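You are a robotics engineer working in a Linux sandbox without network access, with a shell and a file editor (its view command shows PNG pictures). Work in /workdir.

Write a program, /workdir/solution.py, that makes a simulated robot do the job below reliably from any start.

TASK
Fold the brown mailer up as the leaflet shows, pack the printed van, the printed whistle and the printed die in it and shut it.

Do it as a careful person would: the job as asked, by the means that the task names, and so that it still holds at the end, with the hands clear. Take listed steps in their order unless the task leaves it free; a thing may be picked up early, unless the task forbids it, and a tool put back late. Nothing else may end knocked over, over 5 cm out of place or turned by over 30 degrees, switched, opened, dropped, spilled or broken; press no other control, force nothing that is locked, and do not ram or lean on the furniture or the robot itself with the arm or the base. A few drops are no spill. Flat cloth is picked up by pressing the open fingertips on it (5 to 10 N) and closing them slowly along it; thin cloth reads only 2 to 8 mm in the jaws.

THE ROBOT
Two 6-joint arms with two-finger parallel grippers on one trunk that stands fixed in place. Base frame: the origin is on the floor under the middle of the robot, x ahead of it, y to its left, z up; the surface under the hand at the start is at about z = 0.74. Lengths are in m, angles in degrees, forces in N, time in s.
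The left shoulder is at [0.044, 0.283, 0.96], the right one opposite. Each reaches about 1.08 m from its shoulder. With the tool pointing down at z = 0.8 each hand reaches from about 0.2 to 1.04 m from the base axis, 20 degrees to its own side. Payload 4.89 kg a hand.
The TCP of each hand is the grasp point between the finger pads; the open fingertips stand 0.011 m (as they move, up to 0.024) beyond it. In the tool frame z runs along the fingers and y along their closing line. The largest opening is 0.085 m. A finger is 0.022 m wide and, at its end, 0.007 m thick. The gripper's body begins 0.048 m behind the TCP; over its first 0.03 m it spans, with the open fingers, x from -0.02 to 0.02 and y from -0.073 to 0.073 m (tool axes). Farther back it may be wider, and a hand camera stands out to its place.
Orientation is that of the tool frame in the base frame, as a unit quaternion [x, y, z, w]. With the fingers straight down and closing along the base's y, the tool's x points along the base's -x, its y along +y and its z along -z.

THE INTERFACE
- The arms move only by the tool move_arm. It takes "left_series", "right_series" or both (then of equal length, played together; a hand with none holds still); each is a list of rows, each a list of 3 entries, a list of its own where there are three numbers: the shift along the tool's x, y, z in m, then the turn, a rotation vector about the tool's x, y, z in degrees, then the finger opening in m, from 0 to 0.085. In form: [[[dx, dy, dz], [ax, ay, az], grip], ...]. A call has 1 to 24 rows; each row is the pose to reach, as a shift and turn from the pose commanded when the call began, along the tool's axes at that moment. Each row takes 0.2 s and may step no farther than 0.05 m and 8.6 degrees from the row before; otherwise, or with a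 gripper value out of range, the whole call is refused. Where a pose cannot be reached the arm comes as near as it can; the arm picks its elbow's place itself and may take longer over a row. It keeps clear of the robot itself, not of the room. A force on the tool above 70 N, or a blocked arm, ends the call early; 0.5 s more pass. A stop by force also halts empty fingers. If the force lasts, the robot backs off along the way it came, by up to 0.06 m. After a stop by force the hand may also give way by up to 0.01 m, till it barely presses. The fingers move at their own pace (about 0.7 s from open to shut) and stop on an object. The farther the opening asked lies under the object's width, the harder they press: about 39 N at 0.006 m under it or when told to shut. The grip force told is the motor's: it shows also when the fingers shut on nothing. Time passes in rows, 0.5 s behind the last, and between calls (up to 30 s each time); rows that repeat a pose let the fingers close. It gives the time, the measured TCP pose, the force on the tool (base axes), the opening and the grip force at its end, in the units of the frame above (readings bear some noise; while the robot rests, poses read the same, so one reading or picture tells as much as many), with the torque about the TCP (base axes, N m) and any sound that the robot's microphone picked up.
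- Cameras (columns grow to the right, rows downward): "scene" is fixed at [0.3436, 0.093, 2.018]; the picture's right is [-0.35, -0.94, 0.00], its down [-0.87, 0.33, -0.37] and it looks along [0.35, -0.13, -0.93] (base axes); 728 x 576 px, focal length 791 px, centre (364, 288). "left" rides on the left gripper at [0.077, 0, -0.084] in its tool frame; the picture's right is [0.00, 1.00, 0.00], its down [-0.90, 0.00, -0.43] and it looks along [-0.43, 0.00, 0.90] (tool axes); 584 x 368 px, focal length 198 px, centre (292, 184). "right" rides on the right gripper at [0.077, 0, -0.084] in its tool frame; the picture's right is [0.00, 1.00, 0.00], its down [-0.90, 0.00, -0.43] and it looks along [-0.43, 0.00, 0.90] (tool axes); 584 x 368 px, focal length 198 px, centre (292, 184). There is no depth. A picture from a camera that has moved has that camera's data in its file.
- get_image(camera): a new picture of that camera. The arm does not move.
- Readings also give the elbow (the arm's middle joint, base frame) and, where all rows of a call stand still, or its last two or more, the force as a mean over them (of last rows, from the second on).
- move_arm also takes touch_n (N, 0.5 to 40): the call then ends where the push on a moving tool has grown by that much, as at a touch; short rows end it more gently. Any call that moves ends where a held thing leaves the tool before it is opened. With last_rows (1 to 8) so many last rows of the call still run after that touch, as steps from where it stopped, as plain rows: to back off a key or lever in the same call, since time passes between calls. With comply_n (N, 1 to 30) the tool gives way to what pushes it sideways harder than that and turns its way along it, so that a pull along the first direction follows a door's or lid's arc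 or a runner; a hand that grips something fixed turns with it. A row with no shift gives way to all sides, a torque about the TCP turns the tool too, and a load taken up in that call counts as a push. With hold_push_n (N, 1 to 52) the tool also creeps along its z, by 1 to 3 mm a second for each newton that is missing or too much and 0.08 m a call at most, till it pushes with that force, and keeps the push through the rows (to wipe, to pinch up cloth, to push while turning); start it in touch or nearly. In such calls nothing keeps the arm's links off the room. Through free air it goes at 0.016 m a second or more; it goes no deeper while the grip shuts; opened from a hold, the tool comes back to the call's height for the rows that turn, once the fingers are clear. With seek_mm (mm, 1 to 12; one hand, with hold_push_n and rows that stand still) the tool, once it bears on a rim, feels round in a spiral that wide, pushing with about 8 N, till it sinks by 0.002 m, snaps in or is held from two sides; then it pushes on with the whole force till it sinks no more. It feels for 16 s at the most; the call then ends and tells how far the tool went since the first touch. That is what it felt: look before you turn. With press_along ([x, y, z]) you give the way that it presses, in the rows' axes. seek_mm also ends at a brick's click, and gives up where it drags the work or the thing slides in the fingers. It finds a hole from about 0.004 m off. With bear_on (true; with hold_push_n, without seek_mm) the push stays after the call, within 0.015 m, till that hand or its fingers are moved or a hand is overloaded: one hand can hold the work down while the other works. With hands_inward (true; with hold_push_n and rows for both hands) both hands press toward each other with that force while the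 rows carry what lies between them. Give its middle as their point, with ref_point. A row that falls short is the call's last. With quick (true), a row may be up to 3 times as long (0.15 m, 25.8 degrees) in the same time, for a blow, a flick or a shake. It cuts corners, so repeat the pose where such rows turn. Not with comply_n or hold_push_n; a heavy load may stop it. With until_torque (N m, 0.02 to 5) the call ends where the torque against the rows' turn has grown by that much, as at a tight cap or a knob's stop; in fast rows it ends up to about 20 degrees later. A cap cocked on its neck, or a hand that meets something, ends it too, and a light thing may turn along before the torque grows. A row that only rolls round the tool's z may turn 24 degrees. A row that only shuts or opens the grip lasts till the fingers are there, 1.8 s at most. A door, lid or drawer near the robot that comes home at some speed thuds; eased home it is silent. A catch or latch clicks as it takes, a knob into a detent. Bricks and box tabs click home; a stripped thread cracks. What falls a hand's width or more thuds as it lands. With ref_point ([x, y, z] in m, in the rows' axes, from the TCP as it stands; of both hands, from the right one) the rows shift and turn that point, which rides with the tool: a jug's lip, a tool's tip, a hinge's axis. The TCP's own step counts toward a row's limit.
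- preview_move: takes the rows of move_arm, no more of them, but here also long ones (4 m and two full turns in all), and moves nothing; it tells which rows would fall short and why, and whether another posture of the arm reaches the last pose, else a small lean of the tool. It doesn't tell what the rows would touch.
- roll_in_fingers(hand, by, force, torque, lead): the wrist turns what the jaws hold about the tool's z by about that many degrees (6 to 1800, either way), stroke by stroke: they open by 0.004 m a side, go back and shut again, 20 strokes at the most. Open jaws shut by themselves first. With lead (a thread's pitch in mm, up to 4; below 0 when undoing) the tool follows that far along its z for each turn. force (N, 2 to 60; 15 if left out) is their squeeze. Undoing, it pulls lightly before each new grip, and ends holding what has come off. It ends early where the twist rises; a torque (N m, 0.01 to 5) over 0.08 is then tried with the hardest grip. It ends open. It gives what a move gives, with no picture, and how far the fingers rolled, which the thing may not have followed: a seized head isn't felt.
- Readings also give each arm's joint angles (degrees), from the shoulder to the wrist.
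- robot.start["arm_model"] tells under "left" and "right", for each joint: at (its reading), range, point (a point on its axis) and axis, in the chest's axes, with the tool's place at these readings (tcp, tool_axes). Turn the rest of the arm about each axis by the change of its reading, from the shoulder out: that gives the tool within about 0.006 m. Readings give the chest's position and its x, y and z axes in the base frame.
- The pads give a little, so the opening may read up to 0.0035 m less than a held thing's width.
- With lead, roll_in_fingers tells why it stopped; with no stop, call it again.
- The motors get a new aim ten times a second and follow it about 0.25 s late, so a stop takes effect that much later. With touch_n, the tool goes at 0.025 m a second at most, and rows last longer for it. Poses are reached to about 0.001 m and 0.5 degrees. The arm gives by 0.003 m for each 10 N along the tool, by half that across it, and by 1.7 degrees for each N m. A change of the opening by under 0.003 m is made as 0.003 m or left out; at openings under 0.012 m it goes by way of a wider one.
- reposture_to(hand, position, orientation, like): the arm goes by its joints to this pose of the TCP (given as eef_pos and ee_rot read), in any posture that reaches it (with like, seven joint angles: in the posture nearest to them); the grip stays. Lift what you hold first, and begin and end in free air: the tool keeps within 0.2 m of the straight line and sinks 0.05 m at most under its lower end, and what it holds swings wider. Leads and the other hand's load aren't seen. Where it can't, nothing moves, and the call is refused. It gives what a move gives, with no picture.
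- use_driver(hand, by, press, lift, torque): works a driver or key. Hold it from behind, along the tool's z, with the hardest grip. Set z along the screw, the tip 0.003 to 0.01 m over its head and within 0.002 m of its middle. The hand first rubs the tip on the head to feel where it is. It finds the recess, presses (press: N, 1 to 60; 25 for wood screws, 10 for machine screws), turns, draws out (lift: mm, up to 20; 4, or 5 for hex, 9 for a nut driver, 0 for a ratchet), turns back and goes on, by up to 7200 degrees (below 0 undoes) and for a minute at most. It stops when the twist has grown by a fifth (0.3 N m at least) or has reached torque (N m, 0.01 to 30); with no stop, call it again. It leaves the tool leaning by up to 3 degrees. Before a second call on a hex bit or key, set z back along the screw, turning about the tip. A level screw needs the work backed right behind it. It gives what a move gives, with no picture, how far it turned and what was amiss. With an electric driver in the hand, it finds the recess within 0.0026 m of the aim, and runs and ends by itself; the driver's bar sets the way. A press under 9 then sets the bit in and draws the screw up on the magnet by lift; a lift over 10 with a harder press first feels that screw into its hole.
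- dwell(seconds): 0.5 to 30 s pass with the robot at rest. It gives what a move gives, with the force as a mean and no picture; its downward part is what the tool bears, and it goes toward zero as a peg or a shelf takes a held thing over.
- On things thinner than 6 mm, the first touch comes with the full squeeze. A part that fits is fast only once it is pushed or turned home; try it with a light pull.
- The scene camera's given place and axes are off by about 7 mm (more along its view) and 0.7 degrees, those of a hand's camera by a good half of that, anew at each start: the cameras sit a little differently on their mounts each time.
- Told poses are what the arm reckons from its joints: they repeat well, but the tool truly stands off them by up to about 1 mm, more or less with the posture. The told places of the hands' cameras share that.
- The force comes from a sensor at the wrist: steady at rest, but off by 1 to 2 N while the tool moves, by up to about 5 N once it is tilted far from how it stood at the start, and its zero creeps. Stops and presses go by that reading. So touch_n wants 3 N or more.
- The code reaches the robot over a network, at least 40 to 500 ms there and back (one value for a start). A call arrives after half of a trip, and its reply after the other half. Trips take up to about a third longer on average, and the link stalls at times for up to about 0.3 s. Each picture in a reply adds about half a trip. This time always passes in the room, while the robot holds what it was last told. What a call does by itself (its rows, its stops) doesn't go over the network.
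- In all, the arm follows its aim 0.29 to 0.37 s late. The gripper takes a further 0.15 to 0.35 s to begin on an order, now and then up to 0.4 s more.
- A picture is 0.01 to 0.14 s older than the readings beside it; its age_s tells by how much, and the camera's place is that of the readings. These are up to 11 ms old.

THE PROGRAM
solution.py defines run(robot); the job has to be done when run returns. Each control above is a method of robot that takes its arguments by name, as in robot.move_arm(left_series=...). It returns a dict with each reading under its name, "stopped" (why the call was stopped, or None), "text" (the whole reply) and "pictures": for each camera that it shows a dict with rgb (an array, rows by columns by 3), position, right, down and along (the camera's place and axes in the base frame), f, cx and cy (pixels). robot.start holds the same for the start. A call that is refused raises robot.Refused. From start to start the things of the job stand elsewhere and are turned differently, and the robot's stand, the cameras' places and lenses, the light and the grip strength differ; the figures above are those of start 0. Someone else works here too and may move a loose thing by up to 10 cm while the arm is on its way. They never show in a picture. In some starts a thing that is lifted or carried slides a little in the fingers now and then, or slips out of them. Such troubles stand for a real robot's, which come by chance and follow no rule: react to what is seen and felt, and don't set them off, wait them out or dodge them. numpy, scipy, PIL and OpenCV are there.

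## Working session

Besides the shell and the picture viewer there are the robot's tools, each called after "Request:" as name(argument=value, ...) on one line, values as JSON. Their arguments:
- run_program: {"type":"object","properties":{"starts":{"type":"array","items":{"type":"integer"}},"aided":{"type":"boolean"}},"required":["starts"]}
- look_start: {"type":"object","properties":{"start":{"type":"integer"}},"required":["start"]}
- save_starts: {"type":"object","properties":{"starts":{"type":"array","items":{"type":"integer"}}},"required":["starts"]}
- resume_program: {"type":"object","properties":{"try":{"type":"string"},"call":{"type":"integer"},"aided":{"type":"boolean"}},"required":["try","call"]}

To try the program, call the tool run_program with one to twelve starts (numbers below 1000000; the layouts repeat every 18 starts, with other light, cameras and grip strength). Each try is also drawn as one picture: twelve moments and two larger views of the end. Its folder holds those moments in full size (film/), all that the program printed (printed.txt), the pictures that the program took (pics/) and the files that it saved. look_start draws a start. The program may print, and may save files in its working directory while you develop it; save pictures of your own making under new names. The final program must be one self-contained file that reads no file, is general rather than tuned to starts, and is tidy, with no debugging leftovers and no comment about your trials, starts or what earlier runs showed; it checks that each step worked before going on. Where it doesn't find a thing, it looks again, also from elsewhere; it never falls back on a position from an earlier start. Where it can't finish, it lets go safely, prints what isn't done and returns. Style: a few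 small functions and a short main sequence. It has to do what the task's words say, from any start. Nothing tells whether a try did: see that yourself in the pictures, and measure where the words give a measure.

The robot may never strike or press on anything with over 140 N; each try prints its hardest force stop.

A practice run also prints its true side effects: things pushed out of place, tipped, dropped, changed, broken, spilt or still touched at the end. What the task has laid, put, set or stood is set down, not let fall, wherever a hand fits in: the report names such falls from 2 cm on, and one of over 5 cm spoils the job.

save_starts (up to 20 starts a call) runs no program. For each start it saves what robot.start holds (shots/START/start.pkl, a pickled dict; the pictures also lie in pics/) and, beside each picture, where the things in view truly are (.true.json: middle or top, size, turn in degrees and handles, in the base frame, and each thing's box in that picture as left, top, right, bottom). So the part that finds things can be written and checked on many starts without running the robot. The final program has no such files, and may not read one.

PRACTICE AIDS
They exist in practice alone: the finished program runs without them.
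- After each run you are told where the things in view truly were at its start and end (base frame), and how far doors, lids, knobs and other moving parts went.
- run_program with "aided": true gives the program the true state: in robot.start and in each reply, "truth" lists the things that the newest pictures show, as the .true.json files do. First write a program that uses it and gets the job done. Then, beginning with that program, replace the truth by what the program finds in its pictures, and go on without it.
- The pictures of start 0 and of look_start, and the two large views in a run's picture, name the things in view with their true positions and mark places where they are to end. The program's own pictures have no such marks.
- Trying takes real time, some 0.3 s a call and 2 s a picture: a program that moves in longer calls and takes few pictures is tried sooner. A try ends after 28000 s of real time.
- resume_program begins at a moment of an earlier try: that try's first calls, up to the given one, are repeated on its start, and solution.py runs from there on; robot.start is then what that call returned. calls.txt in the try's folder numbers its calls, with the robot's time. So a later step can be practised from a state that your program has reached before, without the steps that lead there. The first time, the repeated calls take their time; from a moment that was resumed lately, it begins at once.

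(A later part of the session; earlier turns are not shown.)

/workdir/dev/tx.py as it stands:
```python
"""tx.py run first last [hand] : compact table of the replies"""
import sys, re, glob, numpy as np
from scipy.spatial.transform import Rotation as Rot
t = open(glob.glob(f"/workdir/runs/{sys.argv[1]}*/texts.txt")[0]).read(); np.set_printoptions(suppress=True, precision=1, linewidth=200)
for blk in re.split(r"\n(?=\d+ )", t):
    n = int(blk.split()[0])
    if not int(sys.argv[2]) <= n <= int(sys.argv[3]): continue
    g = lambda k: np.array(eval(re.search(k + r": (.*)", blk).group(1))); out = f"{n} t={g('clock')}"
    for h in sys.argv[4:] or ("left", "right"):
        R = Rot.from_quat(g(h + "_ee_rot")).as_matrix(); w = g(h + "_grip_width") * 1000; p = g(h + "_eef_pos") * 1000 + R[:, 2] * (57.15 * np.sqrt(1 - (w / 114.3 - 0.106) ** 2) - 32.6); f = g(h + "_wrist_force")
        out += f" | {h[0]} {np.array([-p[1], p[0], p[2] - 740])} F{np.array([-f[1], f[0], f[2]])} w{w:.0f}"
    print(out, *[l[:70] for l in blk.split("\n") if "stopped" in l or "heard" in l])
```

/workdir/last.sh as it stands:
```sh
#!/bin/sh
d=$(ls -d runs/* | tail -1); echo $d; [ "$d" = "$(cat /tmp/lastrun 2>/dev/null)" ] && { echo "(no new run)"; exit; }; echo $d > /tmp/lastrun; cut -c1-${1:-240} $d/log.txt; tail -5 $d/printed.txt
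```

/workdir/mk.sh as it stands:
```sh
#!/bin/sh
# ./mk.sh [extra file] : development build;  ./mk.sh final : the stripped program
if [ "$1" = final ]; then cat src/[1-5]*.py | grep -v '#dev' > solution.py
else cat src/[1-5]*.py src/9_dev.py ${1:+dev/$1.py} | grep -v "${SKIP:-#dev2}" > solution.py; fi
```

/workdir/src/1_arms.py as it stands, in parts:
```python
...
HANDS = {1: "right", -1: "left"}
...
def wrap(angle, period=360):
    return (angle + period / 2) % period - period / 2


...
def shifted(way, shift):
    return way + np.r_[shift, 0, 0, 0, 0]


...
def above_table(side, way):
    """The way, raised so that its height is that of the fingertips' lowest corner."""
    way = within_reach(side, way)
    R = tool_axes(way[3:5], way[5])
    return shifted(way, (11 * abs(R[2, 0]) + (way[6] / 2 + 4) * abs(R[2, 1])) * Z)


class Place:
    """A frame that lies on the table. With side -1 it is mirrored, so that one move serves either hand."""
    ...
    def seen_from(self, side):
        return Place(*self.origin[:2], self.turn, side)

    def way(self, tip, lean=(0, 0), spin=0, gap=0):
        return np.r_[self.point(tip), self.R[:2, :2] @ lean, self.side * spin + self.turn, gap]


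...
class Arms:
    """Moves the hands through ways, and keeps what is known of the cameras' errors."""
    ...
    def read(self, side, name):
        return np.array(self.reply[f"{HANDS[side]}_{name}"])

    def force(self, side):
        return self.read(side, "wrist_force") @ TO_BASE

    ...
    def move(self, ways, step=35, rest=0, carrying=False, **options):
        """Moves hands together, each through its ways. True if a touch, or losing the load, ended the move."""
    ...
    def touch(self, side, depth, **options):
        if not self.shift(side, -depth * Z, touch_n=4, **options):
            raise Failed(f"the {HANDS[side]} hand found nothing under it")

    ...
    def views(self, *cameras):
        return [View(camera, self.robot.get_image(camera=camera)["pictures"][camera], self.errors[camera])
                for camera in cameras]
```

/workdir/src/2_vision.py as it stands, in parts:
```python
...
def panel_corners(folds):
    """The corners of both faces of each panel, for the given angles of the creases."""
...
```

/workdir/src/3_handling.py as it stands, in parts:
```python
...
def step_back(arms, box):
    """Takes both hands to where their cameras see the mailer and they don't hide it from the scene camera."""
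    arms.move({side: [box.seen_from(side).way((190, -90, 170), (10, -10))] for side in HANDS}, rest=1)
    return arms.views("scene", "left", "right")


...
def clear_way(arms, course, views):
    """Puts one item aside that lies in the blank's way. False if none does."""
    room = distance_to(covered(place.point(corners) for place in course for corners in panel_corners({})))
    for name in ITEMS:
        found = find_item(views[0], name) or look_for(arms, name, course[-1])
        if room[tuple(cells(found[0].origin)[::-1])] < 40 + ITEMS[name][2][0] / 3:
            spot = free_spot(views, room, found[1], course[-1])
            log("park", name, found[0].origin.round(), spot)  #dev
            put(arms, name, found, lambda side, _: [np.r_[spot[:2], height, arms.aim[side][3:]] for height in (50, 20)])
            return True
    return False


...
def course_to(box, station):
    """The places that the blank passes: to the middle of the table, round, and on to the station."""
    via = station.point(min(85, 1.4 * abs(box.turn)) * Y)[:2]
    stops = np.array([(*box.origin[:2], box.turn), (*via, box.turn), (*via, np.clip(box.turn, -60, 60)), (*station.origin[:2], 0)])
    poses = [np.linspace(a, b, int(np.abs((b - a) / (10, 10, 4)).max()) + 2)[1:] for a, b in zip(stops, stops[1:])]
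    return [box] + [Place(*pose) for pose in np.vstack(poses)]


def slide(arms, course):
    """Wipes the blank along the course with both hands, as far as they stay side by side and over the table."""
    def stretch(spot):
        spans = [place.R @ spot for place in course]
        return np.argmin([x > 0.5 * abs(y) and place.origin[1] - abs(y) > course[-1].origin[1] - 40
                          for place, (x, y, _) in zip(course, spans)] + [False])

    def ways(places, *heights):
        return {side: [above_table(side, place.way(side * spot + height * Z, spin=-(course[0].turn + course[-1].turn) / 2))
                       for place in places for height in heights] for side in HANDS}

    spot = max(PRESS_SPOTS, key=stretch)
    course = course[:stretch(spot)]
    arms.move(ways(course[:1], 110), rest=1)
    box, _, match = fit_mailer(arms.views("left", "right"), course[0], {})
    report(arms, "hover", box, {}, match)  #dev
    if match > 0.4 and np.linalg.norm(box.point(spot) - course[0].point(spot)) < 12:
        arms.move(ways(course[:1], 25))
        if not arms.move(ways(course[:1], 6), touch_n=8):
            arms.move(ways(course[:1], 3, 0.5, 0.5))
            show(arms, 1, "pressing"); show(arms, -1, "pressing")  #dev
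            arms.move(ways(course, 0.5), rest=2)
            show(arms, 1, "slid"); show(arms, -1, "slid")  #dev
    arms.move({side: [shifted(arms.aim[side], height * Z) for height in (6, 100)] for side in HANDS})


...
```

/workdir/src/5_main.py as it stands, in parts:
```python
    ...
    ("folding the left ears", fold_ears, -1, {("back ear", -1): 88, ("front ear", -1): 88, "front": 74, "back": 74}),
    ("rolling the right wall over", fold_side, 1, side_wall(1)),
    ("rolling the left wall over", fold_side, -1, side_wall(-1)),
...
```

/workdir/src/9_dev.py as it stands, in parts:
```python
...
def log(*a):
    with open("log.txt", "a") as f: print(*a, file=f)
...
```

```bash
cd /workdir && cut -c1-260 runs/029*/log.txt | head -40; grep -n "def roll_side\|def side_wall\|def fold_side\|def raise_side" -A22 dev/steps.py | head -80
```

```text
   missing 8.0 [0. 0. 0.] [-139.1  625.4    0.3]
   missing 7.6 [-0.4  0.   0.2] [-136.1  625.6    0.9]
   missing 7.7 [-0.3  0.   0.1] [-133.6  625.3    0.2]
   missing 2.7 [-5.3  1.3  0.1] [-133.3  625.4    0.4]
   missing 0.0 [-8.  -0.5  0.6] [-133.2  625.3    0.3]
[14] raised t=312.5 |l [-191.  -23.   48.] e=[-1.9  0.4  2.4] F=[-6. -0.  5.] w=0.0 
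      bw=88 fw=88 lbe=85? lfe=91? liw=43 lwt=12 l=-7 rbe=89 rfe=89 riw=90 row=90 rwt=89 | [0.649, -0.081, 0.741] -89.0 0 
[16] let t=314.6 |l [-220.  -10.   12.] e=[-0.1  0.4  0. ] F=[-0. -1.  1.] w=0.0 
      bw=88 fw=88 lbe=85? lfe=91 liw=18 l=-7 rbe=89 rfe=89 riw=90 row=90 rwt=89 | [0.649, -0.081, 0.741] -89.0 0 
[18] 40 t=317.0 |l [-176.  -10.   57.] e=[-0.1 -0.2  0.1] F=[-2. -1.  0.] w=0.0 
      bw=88 fw=88 lbe=85? lfe=91? liw=37 low=16 lwt=11 l=-7 rbe=89 rfe=89 riw=90 row=90 rwt=89 | [0.649, -0.081, 0.741] -89.0 0 
[20] 80 t=319.7 |l [-111.  -10.   91.] e=[-0.5 -0.1  0.8] F=[-2.  0.  2.] w=0.0 
      bw=88 fw=88 lbe=85? lfe=91? liw=40 low=59 lwt=12 l=-7? rbe=89 rfe=89 riw=90 row=90 rwt=89 | [0.649, -0.081, 0.741] -89.0 0 
[22] 110 t=321.9 |l [-57. -10.  85.] e=[-0.6 -0.4  0.9] F=[-2. -2.  3.] w=0.0 
      bw=88 fw=88 lbe=85? lfe=91? liw=42 low=90 lwt=14 l=-7? rbe=89 rfe=89 riw=90 row=90 rwt=89 | [0.649, -0.081, 0.741] -89.0 0 
[24] back t=324.3 |l [-185.  -11.   75.] e=[ 0.1 -0.5  0.1] F=[-0. -0.  1.] w=0.0 
      bw=88 fw=89 lbe=85? lfe=91 liw=20 low=90? lwt=1 l=-7 rbe=89 rfe=89 riw=90 row=90 rwt=89 | [0.649, -0.081, 0.741] -89.0 0 
[27] astride t=331.5 |l [-63.  -0.  49.] e=[ 0.2 -0.3  1.1] F=[-2.  0.  4.] w=69.1 
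      bw=88 fw=89 lbe=90 lfe=91 liw=40 low=90 lwt=34 l=-7? rbe=89? rfe=89 riw=90 row=90 rwt=89 | [0.649, -0.081, 0.741] -89.0 0 
[29] 12 t=334.1 |l [-74.  -0.  26.] e=[ 0.6 -0.2  1.4] F=[ 1. -1.  3.] w=22.7 
      bw=88? fw=89 lbe=89 lfe=89 liw=81 low=88 lwt=78 l=-7? rbe=89 rfe=89 riw=90 row=90 rwt=89 | [0.649, -0.081, 0.741] -89.0 0 
[31] shut t=336.6 |l [-79.  -0.  25.] e=[ 1.  -0.1  1.9] F=[ 2. -0.  4.] w=9.6 
      bw=88 fw=89 lbe=90 lfe=90 liw=110 low=90 lwt=70 l=-7? rbe=89? rfe=89 riw=90 row=90 rwt=89 | [0.649, -0.081, 0.741] -89.0 0 
[34] top t=342.5 |l [-79.  -0.  62.] e=[0. 0. 0.] F=[-1. -0.  1.] w=0.0 ['heard: click', "stopped in row 1 (left hand): the force on the tool changed by as much as was asked; the commanded pose now lies on the row's line, as far along as th"]
      bw=88 fw=89 lbe=89 lfe=90? liw=99 low=90 lwt=80 l=-7? rbe=89 rfe=89 riw=90 row=90 rwt=89 | [0.649, -0.081, 0.741] -89.0 0 
[36] pressed t=344.7 |l [-78.  -0.  61.] e=[1.  0.3 8.3] F=[ 0. -5. 17.] w=0.0 
      bw=89 fw=89 lbe=90 lfe=90? liw=90 low=90 lwt=89 l=-7? rbe=89 rfe=89 riw=90 row=90 rwt=89 | [0.649, -0.081, 0.741] -89.0 0 
[40] sides t=351.4 |r [150. -60. 170.] e=[ 0.1 -0.4  0.3] F=[ 0. -0.  1.] w=0.0 
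      bw=89? fw=89? lbe=89 lfe=89 liw=90 low=90 lwt=89 l=-7? rbe=89? rfe=89 riw=90 row=90 rwt=89 | [0.649, -0.081, 0.741] -89.0 0 
[43] pinched t=359.2 |l [  0.  55. 146.] e=[0.1 0.9 0.5] F=[ 0. -1.  3.] w=2.9 
      bw=89 fw=89? lbe=89 lfe=89? liw=90 low=90? lwt=89 rbe=89 rfe=89? riw=90 row=90? rwt=89 | [0.651, -0.081, 0.742] -90.0 0 
[46] 90 t=365.2 |r [ 78.  18. 119.] e=[ 0.3 -0.1  0.5] F=[1. 0. 1.] w=0.0 
      bw=89 fw=89? lbe=89? lfe=89? liw=90? low=90? lwt=89 rbe=89 rfe=89 riw=90 rlw=88 row=90 rwt=89 | [0.65, -0.08, 0.742] -90.0 0 
[48] top t=368.2 |r [ 37.  40. 119.] e=[ 0.1 -1.3  1. ] F=[ 0. -3.  1.] w=0.0 
      bw=89 fw=89 lbe=89? lfe=89? liw=90? low=90? lwt=89? l=1 rbe=89 rfe=89 riw=90 rlw=171 row=90 rwt=89 | [0.651, -0.08, 0.742] -90.0 1 
[51] free t=372.6 |r [170. -40. 150.] e=[ 0.1 -0.1  0.3] F=[-0. -0.  1.] w=0.0 
      bw=89 fw=89? lbe=89 lfe=89? liw=90 low=90? lwt=89 rbe=89 rfe=89? riw=90 rlw=91 row=90? rwt=89 | [0.651, -0.081, 0.742] -90.0 0 
[55] pinched t=386.8 |r [  0.  53. 147.] e=[ 0.1 -0.6  0.7] F=[ 0. -0.  1.] w=2.9 
      bw=90 fw=89? lbe=89 lfe=89? liw=90 low=90? lwt=89 l=1 rbe=89 rfe=89? riw=90 rlw=91 row=90? rwt=89 | [0.65, -0.081, 0.741] -90.0 0 
[58] 90 t=392.8 |l [-78.  19. 118.] e=[-0.8  0.7 -0.2] F=[-2.  1.  4.] w=0.0 
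141:def raise_side_flap(arms, box):
142-    side, out = box.side, box.R @ X; k = "r" if side > 0 else "l"
143-    expect(box, bw=84, l=-2, fw=81, lbe=88, rbe=88, lfe=90, rfe=90, **{k + n: None for n in ("ow", "wt", "iw")})
144-    table_level(arms, side, box.way((220, -22, 0), spin=90))
145-    start = press_edge(arms, side, -out, 8)
146-    arms.go(side, *[arc(start, out, 60, a, a / 30) for a in (2, 5, *range(10, 51, 5))], rest=1); show(arms, box, "raised", ("scene",))
147-    arms.go(side, *[arc(start, out, 60, a, s) for a, s in ((40, 0), (30, -4), (20, -10))], box.way((220, -10, 12), (15, 0), 90)); show(arms, box, "let", ("scene",))
148-    def scoop(a):
149-        r = np.interp(a, [10, 35, 100], [119, 110, 104])
150-        return box.way((83.3 + r * cos(a) + 9, -10, max(6, r * sin(a) - 14)), (np.interp(a, [10, 60], [15, 25]), 0), 90)
151-    arms.go(side, *map(scoop, range(10, 41, 5)), rest=1); show(arms, box, "40", ("scene",))
152-    arms.go(side, *map(scoop, range(45, 81, 5)), rest=1); show(arms, box, "80", ("scene",))
153-    arms.go(side, *map(scoop, range(85, 111, 5)), rest=1); show(arms, box, "110", ("scene",))
154-    arms.go(side, *map(scoop, range(100, 49, -10)), box.way((185, -10, 75), (25, 0), 90)); show(arms, box, "back", ("scene",))
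155-
156:def roll_side_wall(arms, box):
157-    side = box.side; k = "r" if side > 0 else "l"
158-    arms.go(side, box.way((185, 0, 70), (30, 0), 0), astride(box, 195, 25, 40, 70), astride(box, 160, 22, 50, 68))
159-    arms.go(side, astride(box, 85, 22, 50, 68), step=15, rest=2); show(arms, box, "astride", ("scene",))
160-    arms.go(side, *[astride(box, 85, 22, *a) for a in ((45, 56), (35, 45), (25, 34))], astride(box, 85, 22, 12, 22), rest=2); show(arms, box, "12", ("scene",))
161-    arms.go(side, astride(box, 85, 23, 0, 14), box.way((80, 0, 23)), rest=5); show(arms, box, "shut", ("scene",))
162-    arms.go(side, box.way((80, 0, 23), gap=20), box.way((80, 0, 72), gap=20), box.way((79.5, 0, 72)), rest=3)
163-    expect(box, **{k + n: 90 for n in ("ow", "wt", "iw")})
164-    arms.touch(side, 20); show(arms, box, "top", ("scene",))
165-    arms.go(side, arms.shifted(side, -10 * Z), step=3, rest=3); show(arms, box, "pressed", ("scene",))
166-    arms.go(side, box.way((80, 0, 80)), box.way((170, -60, 150), (10, -10)))
167-
168-def pinch_lid(arms, box):
169-    """The hand across from box.side holds the lid upright."""
170-    side = -box.side
171-    at = lambda z, gap: box.way((0, 54, z), spin=-90, gap=gap)
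172-    arms.go(side, box.way((-100, 0, 235), spin=-45, gap=60), box.way((0, 66, 235), spin=-90, gap=60), box.way((0, 66, 190), spin=-90, gap=60), at(190, 40), at(146, 30), step=25)
173-    arms.go(side, at(146, 0), rest=4)
174-
175-def wing_way(box, angle):
176-    along, normal = np.array([cos(angle), -sin(angle), 0]), np.array([sin(angle), cos(angle), 0])
177-    keys = [-30, 0, 45, 90, 130, 180]
178-    lean = np.interp(angle, keys, [45, 45, 48, 48, 40, 28]), np.interp(angle, keys, [10, 8, 0, -15, -30, -40])
```

```bash
cd /workdir && python dev/tx.py 037 206 219 right; python dev/tx.py 037 243 256 left; cat dev/mont.py; ls runs/037*/pics | grep png | tail -32 | tr '\n' ' '
```

```text
206 t=398.5 | r [207.6 695.3  74.5] F[-1.7  0.6  0.9] w0
208 t=403.6 | r [160.6 704.3  47.8] F[-0.7  1.3  1.8] w70
209 t=406.4 | r [ 86.5 702.2  47.8] F[1.8 1.2 3.4] w68
210 t=409.6 | r [ 85.3 702.5  48.1] F[-22.3 -10.1  47. ] w28
211 t=411.9 | r [ 87.6 702.8  52.1] F[-26.5 -11.1  57.7] w24
213 t=414.4 | r [102.6 702.   71.6] F[-0.  -0.2 -0.9] w10 stopped in row 5 (right hand): the held thing left the tool; the comma
214 t=416.0 | r [102.7 701.8  71.9] F[ 0.2 -0.1 -0.8] w10
215 t=418.8 | r [102.2 702.5  72.1] F[-0.5 -1.   0.1] w0
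216 t=420.4 | r [102.3 702.3  63.2] F[-1.3 -0.7  1.2] w0 stopped in row 1 (right hand): the force on the tool changed by as muc
217 t=421.9 | r [102.4 702.3  63.2] F[-1.2  0.6  1.2] w0
218 t=424.1 | r [101.3 702.3  61.8] F[-1.2 -3.6 18.9] w0
243 t=472.1 | l [-160.3  685.7   74.4] F[ 1.3 -0.9 -0.8] w0
245 t=477.8 | l [-114.7  697.4   47.6] F[ 1.3 -1.  -1. ] w69
246 t=480.2 | l [-39.8 699.2  48.8] F[-0.6 -1.4  0.5] w70
247 t=483.6 | l [-48.7 699.4  26.8] F[ 1.8 -0.8  0.3] w24 stopped in row 9 (left hand): the held thing left the tool; the comman
248 t=485.2 | l [-48.6 699.4  26.9] F[ 1.1  0.4 -1. ] w24
249 t=486.4 | l [-49.  699.4  26.5] F[ 4.9 -3.2  3.8] w23
250 t=488.7 | l [-52.4 699.6  26.6] F[10.6 -0.4  4.4] w19
252 t=492.8 | l [-56.4 699.3  71.9] F[ 0.8 -0.5 -0.7] w0
253 t=494.3 | l [-56.3 699.3  64.2] F[ 1.3 -0.6 -0.3] w0 stopped in row 1 (left hand): the force on the tool changed by as much
254 t=495.9 | l [-56.3 699.   64.5] F[ 0.9 -0.5 -0.9] w0
255 t=498.1 | l [-55.1 699.6  63.2] F[ 2.7 -4.2 18. ] w0
import sys
from PIL import Image, ImageDraw
# mont.py out cols scale files...  (file may be name@x0,y0,x1,y1)
out,cols,sc=sys.argv[1],int(sys.argv[2]),float(sys.argv[3])
ims=[]
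for f in sys.argv[4:]:
    n,*c=f.split('@'); im=Image.open(n).convert('RGB')
    if c: im=im.crop(tuple(int(v) for v in c[0].split(',')))
    im=im.resize((int(im.width*sc),int(im.height*sc)),Image.LANCZOS)
    ImageDraw.Draw(im).text((3,3),n.split('/')[-1],fill=(255,255,0)); ims.append(im)
w=max(i.width for i in ims);h=max(i.height for i in ims)
W=Image.new('RGB',(w*cols,h*((len(ims)+cols-1)//cols)))
for k,i in enumerate(ims): W.paste(i,(w*(k%cols),h*(k//cols)))
W.save(out)
178_scene.png 185_scene.png 190_scene.png 191_left.png 192_right.png 203_scene.png 210_scene.png 215_scene.png 216_left.png 217_right.png 232_scene.png 236_scene.png 241_scene.png 248_scene.png 252_scene.png 253_left.png 254_right.png 270_scene.png 274_scene.png 281_scene.png 286_scene.png 290_scene.png 291_left.png 292_right.png 294_scene.png 295_left.png 296_right.png 299_right.png 301_right.png 307_scene.png 308_left.png 309_right.png 
```

```bash
cd /workdir && for r in 026 027 028; do echo == $r; grep -v missing runs/$r*/log.txt | cut -c1-150 | head -42; done
```

```text
== 026
[7] raised t=239.2 |r [191. -22.  48.] e=[0.9 0.3 2.4] F=[ 5. -2.  5.] w=0.0 
      bw=84 fw=82 lbe=85 lfe=91 l=-7 rbe=87 rfe=91 riw=42 rwt=12 | [0.648, -0.08, 0.741] -90.0 0 
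[9] let t=241.3 |r [220. -10.  12.] e=[-0.5  0.3 -0. ] F=[-0. -0.  1.] w=0.0 
      bw=84 fw=82 lbe=85 lfe=91 l=-7 rbe=87 rfe=91 riw=18 row=1 | [0.648, -0.08, 0.741] -90.0 0 
[11] 40 t=243.7 |r [176. -10.  56.] e=[-0.7 -0.4 -0.3] F=[ 2. -0.  1.] w=0.0 
      bw=84 fw=82 lbe=85 lfe=91 l=-7 rbe=87 rfe=91 riw=38 row=16 rwt=11 | [0.648, -0.08, 0.741] -90.0 0 
[13] 80 t=246.4 |r [110. -10.  90.] e=[-0.3 -0.2 -0.2] F=[1. 0. 3.] w=0.0 
      bw=84 fw=82 lbe=85 lfe=91 l=-7? rbe=87 rfe=91 riw=42 row=58 rwt=13 | [0.648, -0.08, 0.741] -90.0 0 
[15] 110 t=248.6 |r [ 57. -10.  83.] e=[ 0.3 -0.3 -0.7] F=[2. 0. 2.] w=0.0 
      bw=84 fw=82 lbe=85 lfe=91 l=-7? rbe=94 rfe=93 riw=43 row=91 rwt=15 | [0.648, -0.08, 0.741] -90.0 0 
[17] back t=250.8 |r [184. -10.  74.] e=[-0.5 -0.5 -0.9] F=[ 0. -0.  1.] w=0.0 
      bw=84 fw=82 lbe=85 lfe=91 l=-7 rbe=87 rfe=91 riw=22 row=44 rwt=1 | [0.648, -0.08, 0.741] -90.0 0 
[19] start t=256.1 |r [138.   0.  48.] e=[-0.   0.  -0.4] F=[ 1. -0.  2.] w=68.8 
      bw=84 fw=82 lbe=85 lfe=91 l=-7? rbe=87 rfe=91 riw=22 row=65 rwt=2 | [0.648, -0.08, 0.741] -90.0 0 
[22] astride t=258.6 |r [63. -0. 49.] e=[ 0.1 -0.1  0.6] F=[3. 1. 4.] w=70.7 
      bw=83 fw=82 lbe=85 lfe=91 l=-7? rbe=114 rfe=108 riw=40 row=93 rwt=34 | [0.648, -0.08, 0.741] -90.0 0 
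FAILED 25 stopped in row 7 (right hand): the held thing left the tool; the commanded pose is now the measured one [24.8, 46.9, 0.0, 84.1, 137.0, 77.6,
[25] end t=260.6 |r [69. -1. 29.] e=[0. 0. 0.] F=[-1. -1.  4.] w=34.6 ['stopped in row 7 (right hand): the held thing left the tool; the commanded pos
      bw=83 fw=82 lbe=85 lfe=91 l=-7 rbe=91 rfe=94 riw=55 row=90 rwt=82 | [0.648, -0.08, 0.741] -90.0 0 
== 027
[7] raised t=239.2 |r [191. -22.  48.] e=[0.9 0.3 2.4] F=[ 5. -2.  5.] w=0.0 
      bw=84 fw=82 lbe=85 lfe=91 l=-7 rbe=87 rfe=91 riw=42 rwt=12 | [0.648, -0.08, 0.741] -90.0 0 
[9] let t=241.3 |r [220. -10.  12.] e=[-0.  -0.5 -0. ] F=[ 0. -0.  1.] w=0.0 
      bw=84 fw=82 lbe=85 lfe=91 l=-7 rbe=87 rfe=91 riw=17 row=1 | [0.648, -0.08, 0.741] -90.0 0 
[11] 40 t=243.7 |r [176. -10.  56.] e=[-0.3 -0.3 -0.2] F=[ 1. -1.  1.] w=0.0 
      bw=84 fw=82 lbe=85 lfe=91 l=-7 rbe=87 rfe=91 riw=37 row=16 rwt=11 | [0.648, -0.08, 0.741] -90.0 0 
[13] 80 t=246.4 |r [110. -10.  90.] e=[-0.2 -0.2 -0.2] F=[ 1. -0.  3.] w=0.0 
      bw=84 fw=82 lbe=85 lfe=91 l=-7? rbe=87 rfe=91 riw=42 row=58 rwt=13 | [0.648, -0.08, 0.741] -90.0 0 
[15] 110 t=248.6 |r [ 57. -10.  83.] e=[ 0.4  0.3 -0.7] F=[ 2. -0.  2.] w=0.0 
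      bw=84 fw=82 lbe=85 lfe=91 l=-7? rbe=94 rfe=93 riw=43 row=91 rwt=15 | [0.648, -0.08, 0.741] -90.0 0 
[17] back t=250.8 |r [185. -11.  74.] e=[-0.5 -0.5 -0.9] F=[ 0. -0.  1.] w=0.0 
      bw=84 fw=82 lbe=85 lfe=91 l=-7 rbe=87 rfe=91 riw=21 row=44 rwt=1 | [0.648, -0.08, 0.741] -90.0 0 
[19] start t=256.1 |r [139.  -0.  47.] e=[ 0.4 -0.  -0.6] F=[ 1. -0.  2.] w=68.8 
      bw=84 fw=82 lbe=85 lfe=91 l=-7? rbe=87 rfe=91 riw=22 row=64 rwt=2 | [0.648, -0.08, 0.741] -90.0 0 
[22] astride t=258.6 |r [63. -1. 48.] e=[ 0.3 -0.6  0.1] F=[2. 0. 4.] w=70.4 
      bw=83 fw=82 lbe=85 lfe=91 l=-7? rbe=112 rfe=107 riw=40 row=92 rwt=36 | [0.648, -0.08, 0.741] -90.0 0 
   resumed after stopped in row 7 (right hand): the held thing left the tool;
[26] 25 t=263.3 |r [69.  0. 30.] e=[-0.5  0.3  0.6] F=[-2.  0.  2.] w=33.9 
      bw=83 fw=82 lbe=85 lfe=91 l=-7? rbe=89 rfe=89 riw=63 row=87 rwt=75 | [0.648, -0.08, 0.741] -90.0 0 
[29] 12 t=265.2 |r [74.  0. 23.] e=[0.2 0.3 0.5] F=[-1. -1.  2.] w=22.4 
      bw=83 fw=82 lbe=85 lfe=91 l=-7? rbe=89 rfe=89 riw=79 row=89 rwt=83 | [0.648, -0.08, 0.741] -90.0 0 
[32] 0 t=267.2 |r [76.  0. 23.] e=[-2.1  0.4  3.3] F=[-7. -0.  8.] w=17.6 
      bw=83 fw=82 lbe=85 lfe=91 l=-7? rbe=89 rfe=89 riw=85 row=89 rwt=82 | [0.648, -0.08, 0.741] -90.0 0 
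[35] shut t=269.3 |r [80.  1. 24.] e=[-0.4  0.6  4.2] F=[-3. -2. 10.] w=9.3 
      bw=83 fw=82 lbe=85 lfe=91 l=-7? rbe=90 rfe=90 riw=110 row=90 rwt=70 | [0.648, -0.081, 0.741] -90.0 0 
[38] open t=272.3 |r [80. -0. 20.] e=[ 0.4 -0.2  0.2] F=[-1.  0.  1.] w=19.5 
      bw=83 fw=82 lbe=85 lfe=91 l=-7? rbe=90 rfe=90 riw=109 row=90 rwt=70 | [0.648, -0.081, 0.741] -90.0 0 
== 028
[1] above t=275.4 |r [79.  0. 75.] e=[0.1 0.3 0.5] F=[-0. -0.  0.] w=0.0 
      bw=83 fw=82 lbe=85 lfe=91 rbe=90 rfe=90 riw=109 row=90 rwt=70 | [0.648, -0.081, 0.741] -90.0 0 
[4] touch t=277.1 |r [79.  0. 62.] e=[0. 0. 0.] F=[-1. -0.  1.] w=0.0 ["stopped in row 1 (right hand): the force on the tool changed by as much as was
      bw=83 fw=82 lbe=85 lfe=91 rbe=89 rfe=89 riw=103 row=90 rwt=76 | [0.648, -0.081, 0.741] -90.0 0 
[6] press t=278.8 |r [79.  1. 62.] e=[-0.1  0.7  2.3] F=[-0.  0.  4.] w=0.0 
      bw=83 fw=82 lbe=85 lfe=91 rbe=89 rfe=90 riw=102 row=90 rwt=77 | [0.648, -0.081, 0.741] -90.0 0 
[8] press t=280.4 |r [79.  1. 62.] e=[-0.2  0.7  4.3] F=[ 0. -1.  9.] w=0.0 
      bw=83 fw=82 lbe=85 lfe=91 rbe=89 rfe=90 riw=99 row=90 rwt=80 | [0.648, -0.081, 0.741] -90.0 0 
[10] press t=282.0 |r [78.  1. 61.] e=[-0.7  0.8  6.1] F=[-0. -2. 12.] w=0.0 ['heard: click']
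      bw=88 fw=88 lbe=85 lfe=91 rbe=90 rfe=90 riw=96 row=90 rwt=83 | [0.648, -0.081, 0.741] -90.0 0 
[12] press t=283.7 |r [78.  1. 61.] e=[-1.1  0.9  8.2] F=[-1. -3. 17.] w=0.0 
      bw=88 fw=88 lbe=85 lfe=91 rbe=90 rfe=90 riw=90 row=90 rwt=89 | [0.648, -0.081, 0.741] -90.0 0 
FAILED 14 ['right hand out of reach, approached as far as the arm can: row 4 (row 4: the arm would meet the other arm; short by 0.006 m and 2.0 degree
[14] end t=285.3 |r [ 40.   2. 101.] e=[0. 0. 0.] F=[20.  1.  8.] w=0.0 
      bw=88 fw=88 lbe=85 lfe=91 l=-7 rbe=90? rfe=90? riw=90 row=90 rwt=89 tf=-1 | [0.649, -0.08, 0.741] -90.0 0 
```

```bash
cd /workdir && cat > dev/f2.py <<'E'
def run(robot):
    arms = Arms(robot); step_back(arms, Place(20, 693))
    def true():
        arms.views("scene"); m = arms.T["brown mailer"]; return Place(-m["centre"][1] * 1000, m["centre"][0] * 1000, wrap(m["yaw"] + 90))
    for k, (depth, step, lean, spin, gap) in enumerate([(2, 10, 0, 0, 0), (5, 10, 0, 0, 0), (3.5, 3, 0, 0, 0), (3.5, 10, 25, 90, 0), (3.5, 10, 25, 0, 0), (3.5, 10, 0, 90, 30), (3.5, 10, 0, 0, 0), (3.5, 30, 0, 0, 0)]):
        box = true(); d = 40 if box.origin[1] < 735 else -40
        W = lambda dy, *hs: {s: [above_table(s, shifted(box.seen_from(s).way((175, 0, h), (lean, 0), spin, gap), dy * Y)) for h in hs] for s in HANDS}
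        arms.move(W(0, 60, 10), rest=1)
        for s in HANDS: arms.touch(s, 14)
        z = {s: arms.aim[s][2] for s in HANDS}
        arms.move({s: [shifted(arms.aim[s], -depth * Z)] for s in HANDS}, rest=2); f0 = [arms.force(s).round() for s in HANDS]
        arms.move({s: [shifted(arms.aim[s], d * Y)] for s in HANDS}, step=step); f1 = [arms.force(s).round() for s in HANDS]
        arms.move({s: [shifted(arms.aim[s], h * Z) for h in (8, 80)] for s in HANDS})
        arms.move({s: [Place(20, 693, 0, s).way((230, -60, 120))] for s in HANDS})
        new = true(); log((depth, step, lean, spin, gap), d, "moved", (new.origin - box.origin).round(), round(new.turn - box.turn), *f0, *f1)
E
./mk.sh f2
```

```text
(no output)
```

Request:
resume_program(try="037_start7", call=62, aided=true)

```text
start 7: the program ran to its end; ended at 210 s after 76 calls; force stops 0; side effects: none; picture: runs/038_start7/film.png
truly, at the start (base frame, m): brown mailer middle [0.868, 0.024, 0.741], turned 89.0 degrees; printed van middle [0.936, -0.245, 0.75], turned 165.0 degrees; brown mailer inside top [0.864, 0.024, 0.743], turned 89.0 degrees; printed whistle middle [0.971, -0.318, 0.748], turned 134.0 degrees; printed die middle [0.998, 0.239, 0.75], turned -23.0 degrees; brown mailer tuck flap middle [0.633, 0.029, 0.741], turned to -0.0 degrees (shut 90.0, open 0.0); brown mailer right lid wing middle [0.71, 0.121, 0.741], turned to 0.0 degrees (shut 90.0, open 0.0); brown mailer left lid wing middle [0.706, -0.065, 0.741], turned to 0.0 degrees (shut 90.0, open 0.0); brown mailer left inner wall middle [0.864, -0.152, 0.741], turned to -0.0 degrees (shut 90.0, open 0.0); brown mailer left back ear middle [0.786, -0.076, 0.741], turned to 0.0 degrees (shut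 90.0, open 0.0); brown mailer lid middle [0.708, 0.028, 0.741], turned to -0.0 degrees (shut 90.0, open 0.0); brown mailer left wall top middle [0.864, -0.121, 0.741], turned to -0.0 degrees (shut 90.0, open 0.0); brown mailer left outer wall middle [0.865, -0.088, 0.741], turned to -0.0 degrees (shut 90.0, open 0.0); brown mailer right back ear middle [0.791, 0.128, 0.741], turned to 0.0 degrees (shut 90.0, open 0.0); brown mailer back wall middle [0.787, 0.026, 0.741], turned to -0.0 degrees (shut 90.0, open 0.0); brown mailer left front ear middle [0.944, -0.08, 0.741], turned to -0.0 degrees (shut 90.0, open 0.0)
truly, at the end (base frame, m): brown mailer middle [0.733, -0.023, 0.742], turned -82.0 degrees; printed van middle [0.936, -0.245, 0.75], turned 165.0 degrees; brown mailer inside top [0.737, -0.022, 0.743], turned -82.0 degrees; printed whistle middle [0.971, -0.318, 0.748], turned 134.0 degrees; printed die middle [0.998, 0.239, 0.75], turned -23.0 degrees; brown mailer left inner wall middle [0.708, 0.152, 0.742], turned to 0.1 degrees (shut 90.0, open 0.0); brown mailer left wall top middle [0.713, 0.121, 0.742], turned to -0.1 degrees (shut 90.0, open 0.0); brown mailer right front ear middle [0.668, -0.135, 0.742], turned to 0.1 degrees (shut 90.0, open 0.0); brown mailer right inner wall middle [0.757, -0.198, 0.742], turned to 0.1 degrees (shut 90.0, open 0.0); brown mailer left front ear middle [0.64, 0.068, 0.742], turned to 0.1 degrees (shut 90.0, open 0.0); brown mailer right wall top middle [0.753, -0.166, 0.742], turned to -0.1 degrees (shut 90.0, open 0.0); brown mailer left outer wall middle [0.717, 0.088, 0.742], turned to 0.0 degrees (shut 90.0, open 0.0); brown mailer right outer wall middle [0.748, -0.134, 0.742], turned to 0.0 degrees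 (shut 90.0, open 0.0); brown mailer left back ear middle [0.797, 0.089, 0.742], turned to 0.1 degrees (shut 90.0, open 0.0); nozzle middle [0.825, 0.335, 0.761], turned -90.0 degrees; brown mailer front wall middle [0.653, -0.034, 0.742], turned to 0.0 degrees (shut 90.0, open 0.0)
truly, parts that move: brown mailer tuck flap turns from 90 (shut) to 0 (open) degrees: -0 at the start, -0 to -0 on the way, -0 at the end; brown mailer right lid wing turns from 90 (shut) to 0 (open) degrees: 0 at the start, 0 to 0.1 on the way, 0.1 at the end; brown mailer left lid wing turns from 90 (shut) to 0 (open) degrees: 0 at the start, 0 to 0.2 on the way, 0.2 at the end; brown mailer left inner wall turns from 90 (shut) to 0 (open) degrees: -0 at the start, -0 to 0.3 on the way, 0.1 at the end; brown mailer left back ear turns from 90 (shut) to 0 (open) degrees: 0 at the start, 0 to 0.1 on the way, 0.1 at the end; brown mailer lid turns from 90 (shut) to 0 (open) degrees: -0 at the start, -0 to -0 on the way, 0 at the end; brown mailer left wall top turns from 90 (shut) to 0 (open) degrees: -0 at the start, -0.3 to 0.7 on the way, -0.1 at the end; brown mailer left outer wall turns from 90 (shut) to 0 (open) degrees: -0 at the start, -0 to -0 on the way, 0 at the end
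```

```bash
cd /workdir && ./last.sh 200
```

```text
runs/038_start7
(2, 10, 0, 0, 0) 40 moved [ 1. 27.  0.] -1 [-0. -2.  3.] [ 1. -1.  4.] [ 0. -3.  4.] [ 1. -3.  6.]
(5, 10, 0, 0, 0) -40 moved [  0. -32.   0.] 0 [-0. -3.  9.] [ 0. -3.  9.] [0. 4. 9.] [0. 2. 9.]
(3.5, 3, 0, 0, 0) 40 moved [ 0. 36.  0.] 0 [-0. -2.  5.] [ 0. -1.  6.] [-0. -4.  8.] [ 0. -4.  9.]
(3.5, 10, 25, 90, 0) -40 moved [  0. -28.   0.] 0 [-1. -2.  7.] [ 1. -2.  8.] [0. 4. 8.] [1. 3. 7.]
(3.5, 10, 25, 0, 0) 40 moved [ 0. 32.  0.] 0 [-1. -2.  7.] [ 1. -2.  7.] [ 1. -3.  7.] [ 0. -4.  8.]
(3.5, 10, 0, 90, 30) -40 moved [ -1. -21.   0.] 0 [ 0. -2.  5.] [-0. -1.  5.] [0. 2. 4.] [0. 3. 6.]
(3.5, 10, 0, 0, 0) 40 moved [ 0. 31.  0.] 0 [-1. -1.  5.] [ 0. -1.  6.] [-2. -4.  6.] [ 1. -4.  9.]
(3.5, 30, 0, 0, 0) -40 moved [  0. -25.   0.] 0 [-1. -2.  5.] [ 1. -2.  6.] [-1.  2.  6.] [1. 3. 6.]
```

```bash
cd /workdir && python - <<'E'
s = open("src/3_handling.py").read()
s = s.replace("(b - a) / (10, 10, 4)", "(b - a) / (3, 3, 1.3)").replace("3, 0.5, 0.5))", "3, 0.5, -2, -2))").replace("ways(course, 0.5)", "ways(course, -2)")
s = s.replace("for place in course for corners in panel_corners({})))", "for place in course[::3] for corners in panel_corners({})))")
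s = s.replace("for height in (6, 100)]", "for height in (9, 100)]")
open("src/3_handling.py", "w").write(s)
s = open("src/5_main.py").read()
s = s.replace('''    ("rolling the right wall over"''', '''    ("squaring the walls", square_walls, 1, {"front": 82, "back": 83}),
    ("rolling the right wall over"''')
open("src/5_main.py", "w").write(s)
E
./mk.sh; python dev/dry2.py | grep -v "lean\|wall" | tr '\n' ';'
```

```text
0 [ -6. 727.   0.] 24.0;1 [ 71. 724.   0.] 29.0;2 [-78. 763.   0.] -17.0;3 [-43. 787.   0.] -41.0;4 [-84. 748.   0.] -46.0;5 [-61. 797.   0.] -93.0;   -> [ 20. 661.   0.] -11.48936170212766;6 [-13. 726.   0.] -33.0;7 [-24. 868.   0.] 179.0;   -> [ 20. 780.   0.] 79.40217391304347;   -> [ 20. 711.   0.] 11.48936170212766;8 [ 67. 740.   0.] 32.0;9 [ 21. 843.   0.] -138.0;   -> [ 20. 730.   0.] -79.18032786885246;   -> [ 20. 661.   0.] -11.48936170212766;10 [ 99. 740.   0.] -4.0;11 [-27. 763.   0.] 1.0;12 [-27. 725.   0.] -29.0;13 [ 99. 742.   0.] -7.0;14 [ 60. 722.   0.] -6.0;15 [101. 701.   0.] 19.0;16 [ 53. 807.   0.] 140.0;   -> [ 20. 730.   0.] 79.35483870967742;   -> [ 20. 661.   0.] 11.48936170212766;17 [ 51. 704.   0.] -13.0;
```

Request:
run_program(starts=[7], aided=true)

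```text
start 7: the program ran to its end; ended at 748 s after 368 calls; force stops 1, the hardest at 84 N; side effects: mailer lid is still touched; mailer flap is still touched; mailer left inner is still touched; picture: runs/039_start7/film.png
truly, at the start (base frame, m): brown mailer middle [0.868, 0.024, 0.741], turned 89.0 degrees; printed van middle [0.936, -0.245, 0.75], turned 165.0 degrees; brown mailer inside top [0.864, 0.024, 0.743], turned 89.0 degrees; printed whistle middle [0.971, -0.318, 0.748], turned 134.0 degrees; printed die middle [0.998, 0.239, 0.75], turned -23.0 degrees; brown mailer tuck flap middle [0.633, 0.029, 0.741], turned to -0.0 degrees (shut 90.0, open 0.0); brown mailer right lid wing middle [0.71, 0.121, 0.741], turned to 0.0 degrees (shut 90.0, open 0.0); brown mailer left lid wing middle [0.706, -0.065, 0.741], turned to 0.0 degrees (shut 90.0, open 0.0); brown mailer left inner wall middle [0.864, -0.152, 0.741], turned to -0.0 degrees (shut 90.0, open 0.0); brown mailer left back ear middle [0.786, -0.076, 0.741], turned to 0.0 degrees (shut 90.0, open 0.0); brown mailer lid middle [0.708, 0.028, 0.741], turned to -0.0 degrees (shut 90.0, open 0.0); brown mailer left wall top middle [0.864, -0.121, 0.741], turned to -0.0 degrees (shut 90.0, open 0.0); brown mailer left outer wall middle [0.865, -0.088, 0.741], turned to -0.0 degrees (shut 90.0, open 0.0); brown mailer right back ear middle [0.791, 0.128, 0.741], turned to 0.0 degrees (shut 90.0, open 0.0); brown mailer back wall middle [0.787, 0.026, 0.741], turned to -0.0 degrees (shut 90.0, open 0.0); brown mailer left front ear middle [0.944, -0.08, 0.741], turned to -0.0 degrees (shut 90.0, open 0.0)
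truly, at the end (base frame, m): brown mailer middle [0.652, -0.028, 0.741], turned -92.0 degrees; printed van middle [0.668, -0.053, 0.753], turned 178.0 degrees; brown mailer inside top [0.656, -0.028, 0.743], turned -92.0 degrees; printed whistle middle [0.668, -0.007, 0.751], turned -179.0 degrees; printed die middle [0.621, -0.035, 0.753], turned -3.0 degrees; brown mailer tuck flap middle [0.655, -0.028, 0.861], turned to 156.5 degrees (shut 90.0, open 0.0); brown mailer left lid wing middle [0.661, 0.044, 0.833], turned to 88.9 degrees (shut 90.0, open 0.0); brown mailer left inner wall middle [0.656, 0.074, 0.792], turned to 72.1 degrees (shut 90.0, open 0.0); brown mailer lid middle [0.676, -0.029, 0.843], turned to 26.8 degrees (shut 90.0, open 0.0); brown mailer left wall top middle [0.657, 0.101, 0.78], turned to 52.8 degrees (shut 90.0, open 0.0); brown mailer left outer wall middle [0.656, 0.078, 0.759], turned to 37.5 degrees (shut 90.0, open 0.0); brown mailer left front ear middle [0.624, 0.052, 0.771], turned to 92.3 degrees (shut 90.0, open 0.0); brown mailer right lid wing middle [0.655, -0.099, 0.833], turned to 92.8 degrees (shut 90.0, open 0.0); brown mailer back wall middle [0.702, -0.03, 0.771], turned to 92.7 degrees (shut 90.0, open 0.0); brown mailer right inner wall middle [0.648, -0.127, 0.808], turned to 70.0 degrees (shut 90.0, open 0.0); brown mailer front wall middle [0.599, -0.026, 0.77], turned to 86.0 degrees (shut 90.0, open 0.0)
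truly, parts that move: brown mailer tuck flap turns from 90 (shut) to 0 (open) degrees: -0 at the start, -30.3 to 156.5 on the way, 156.5 at the end; brown mailer right lid wing turns from 90 (shut) to 0 (open) degrees: 0 at the start, -1.1 to 172 on the way, 92.8 at the end; brown mailer left lid wing turns from 90 (shut) to 0 (open) degrees: 0 at the start, -0.3 to 172 on the way, 88.9 at the end; brown mailer left inner wall turns from 90 (shut) to 0 (open) degrees: -0 at the start, -0 to 111 on the way, 72.1 at the end; brown mailer left back ear turns from 90 (shut) to 0 (open) degrees: 0 at the start, -71.1 to 162.1 on the way, 87.6 at the end; brown mailer lid turns from 90 (shut) to 0 (open) degrees: -0 at the start, -29.1 to 121.4 on the way, 26.8 at the end; brown mailer left wall top turns from 90 (shut) to 0 (open) degrees: -0 at the start, -0 to 77.5 on the way, 52.8 at the end; brown mailer left outer wall turns from 90 (shut) to 0 (open) degrees: -0 at the start, -0 to 93 on the way, 37.5 at the end
Not done: stopped in row 5 (right hand): the force on the tool passed its limit at 84 N (the readings are from after the stop); the commanded pose is now the measured one
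```

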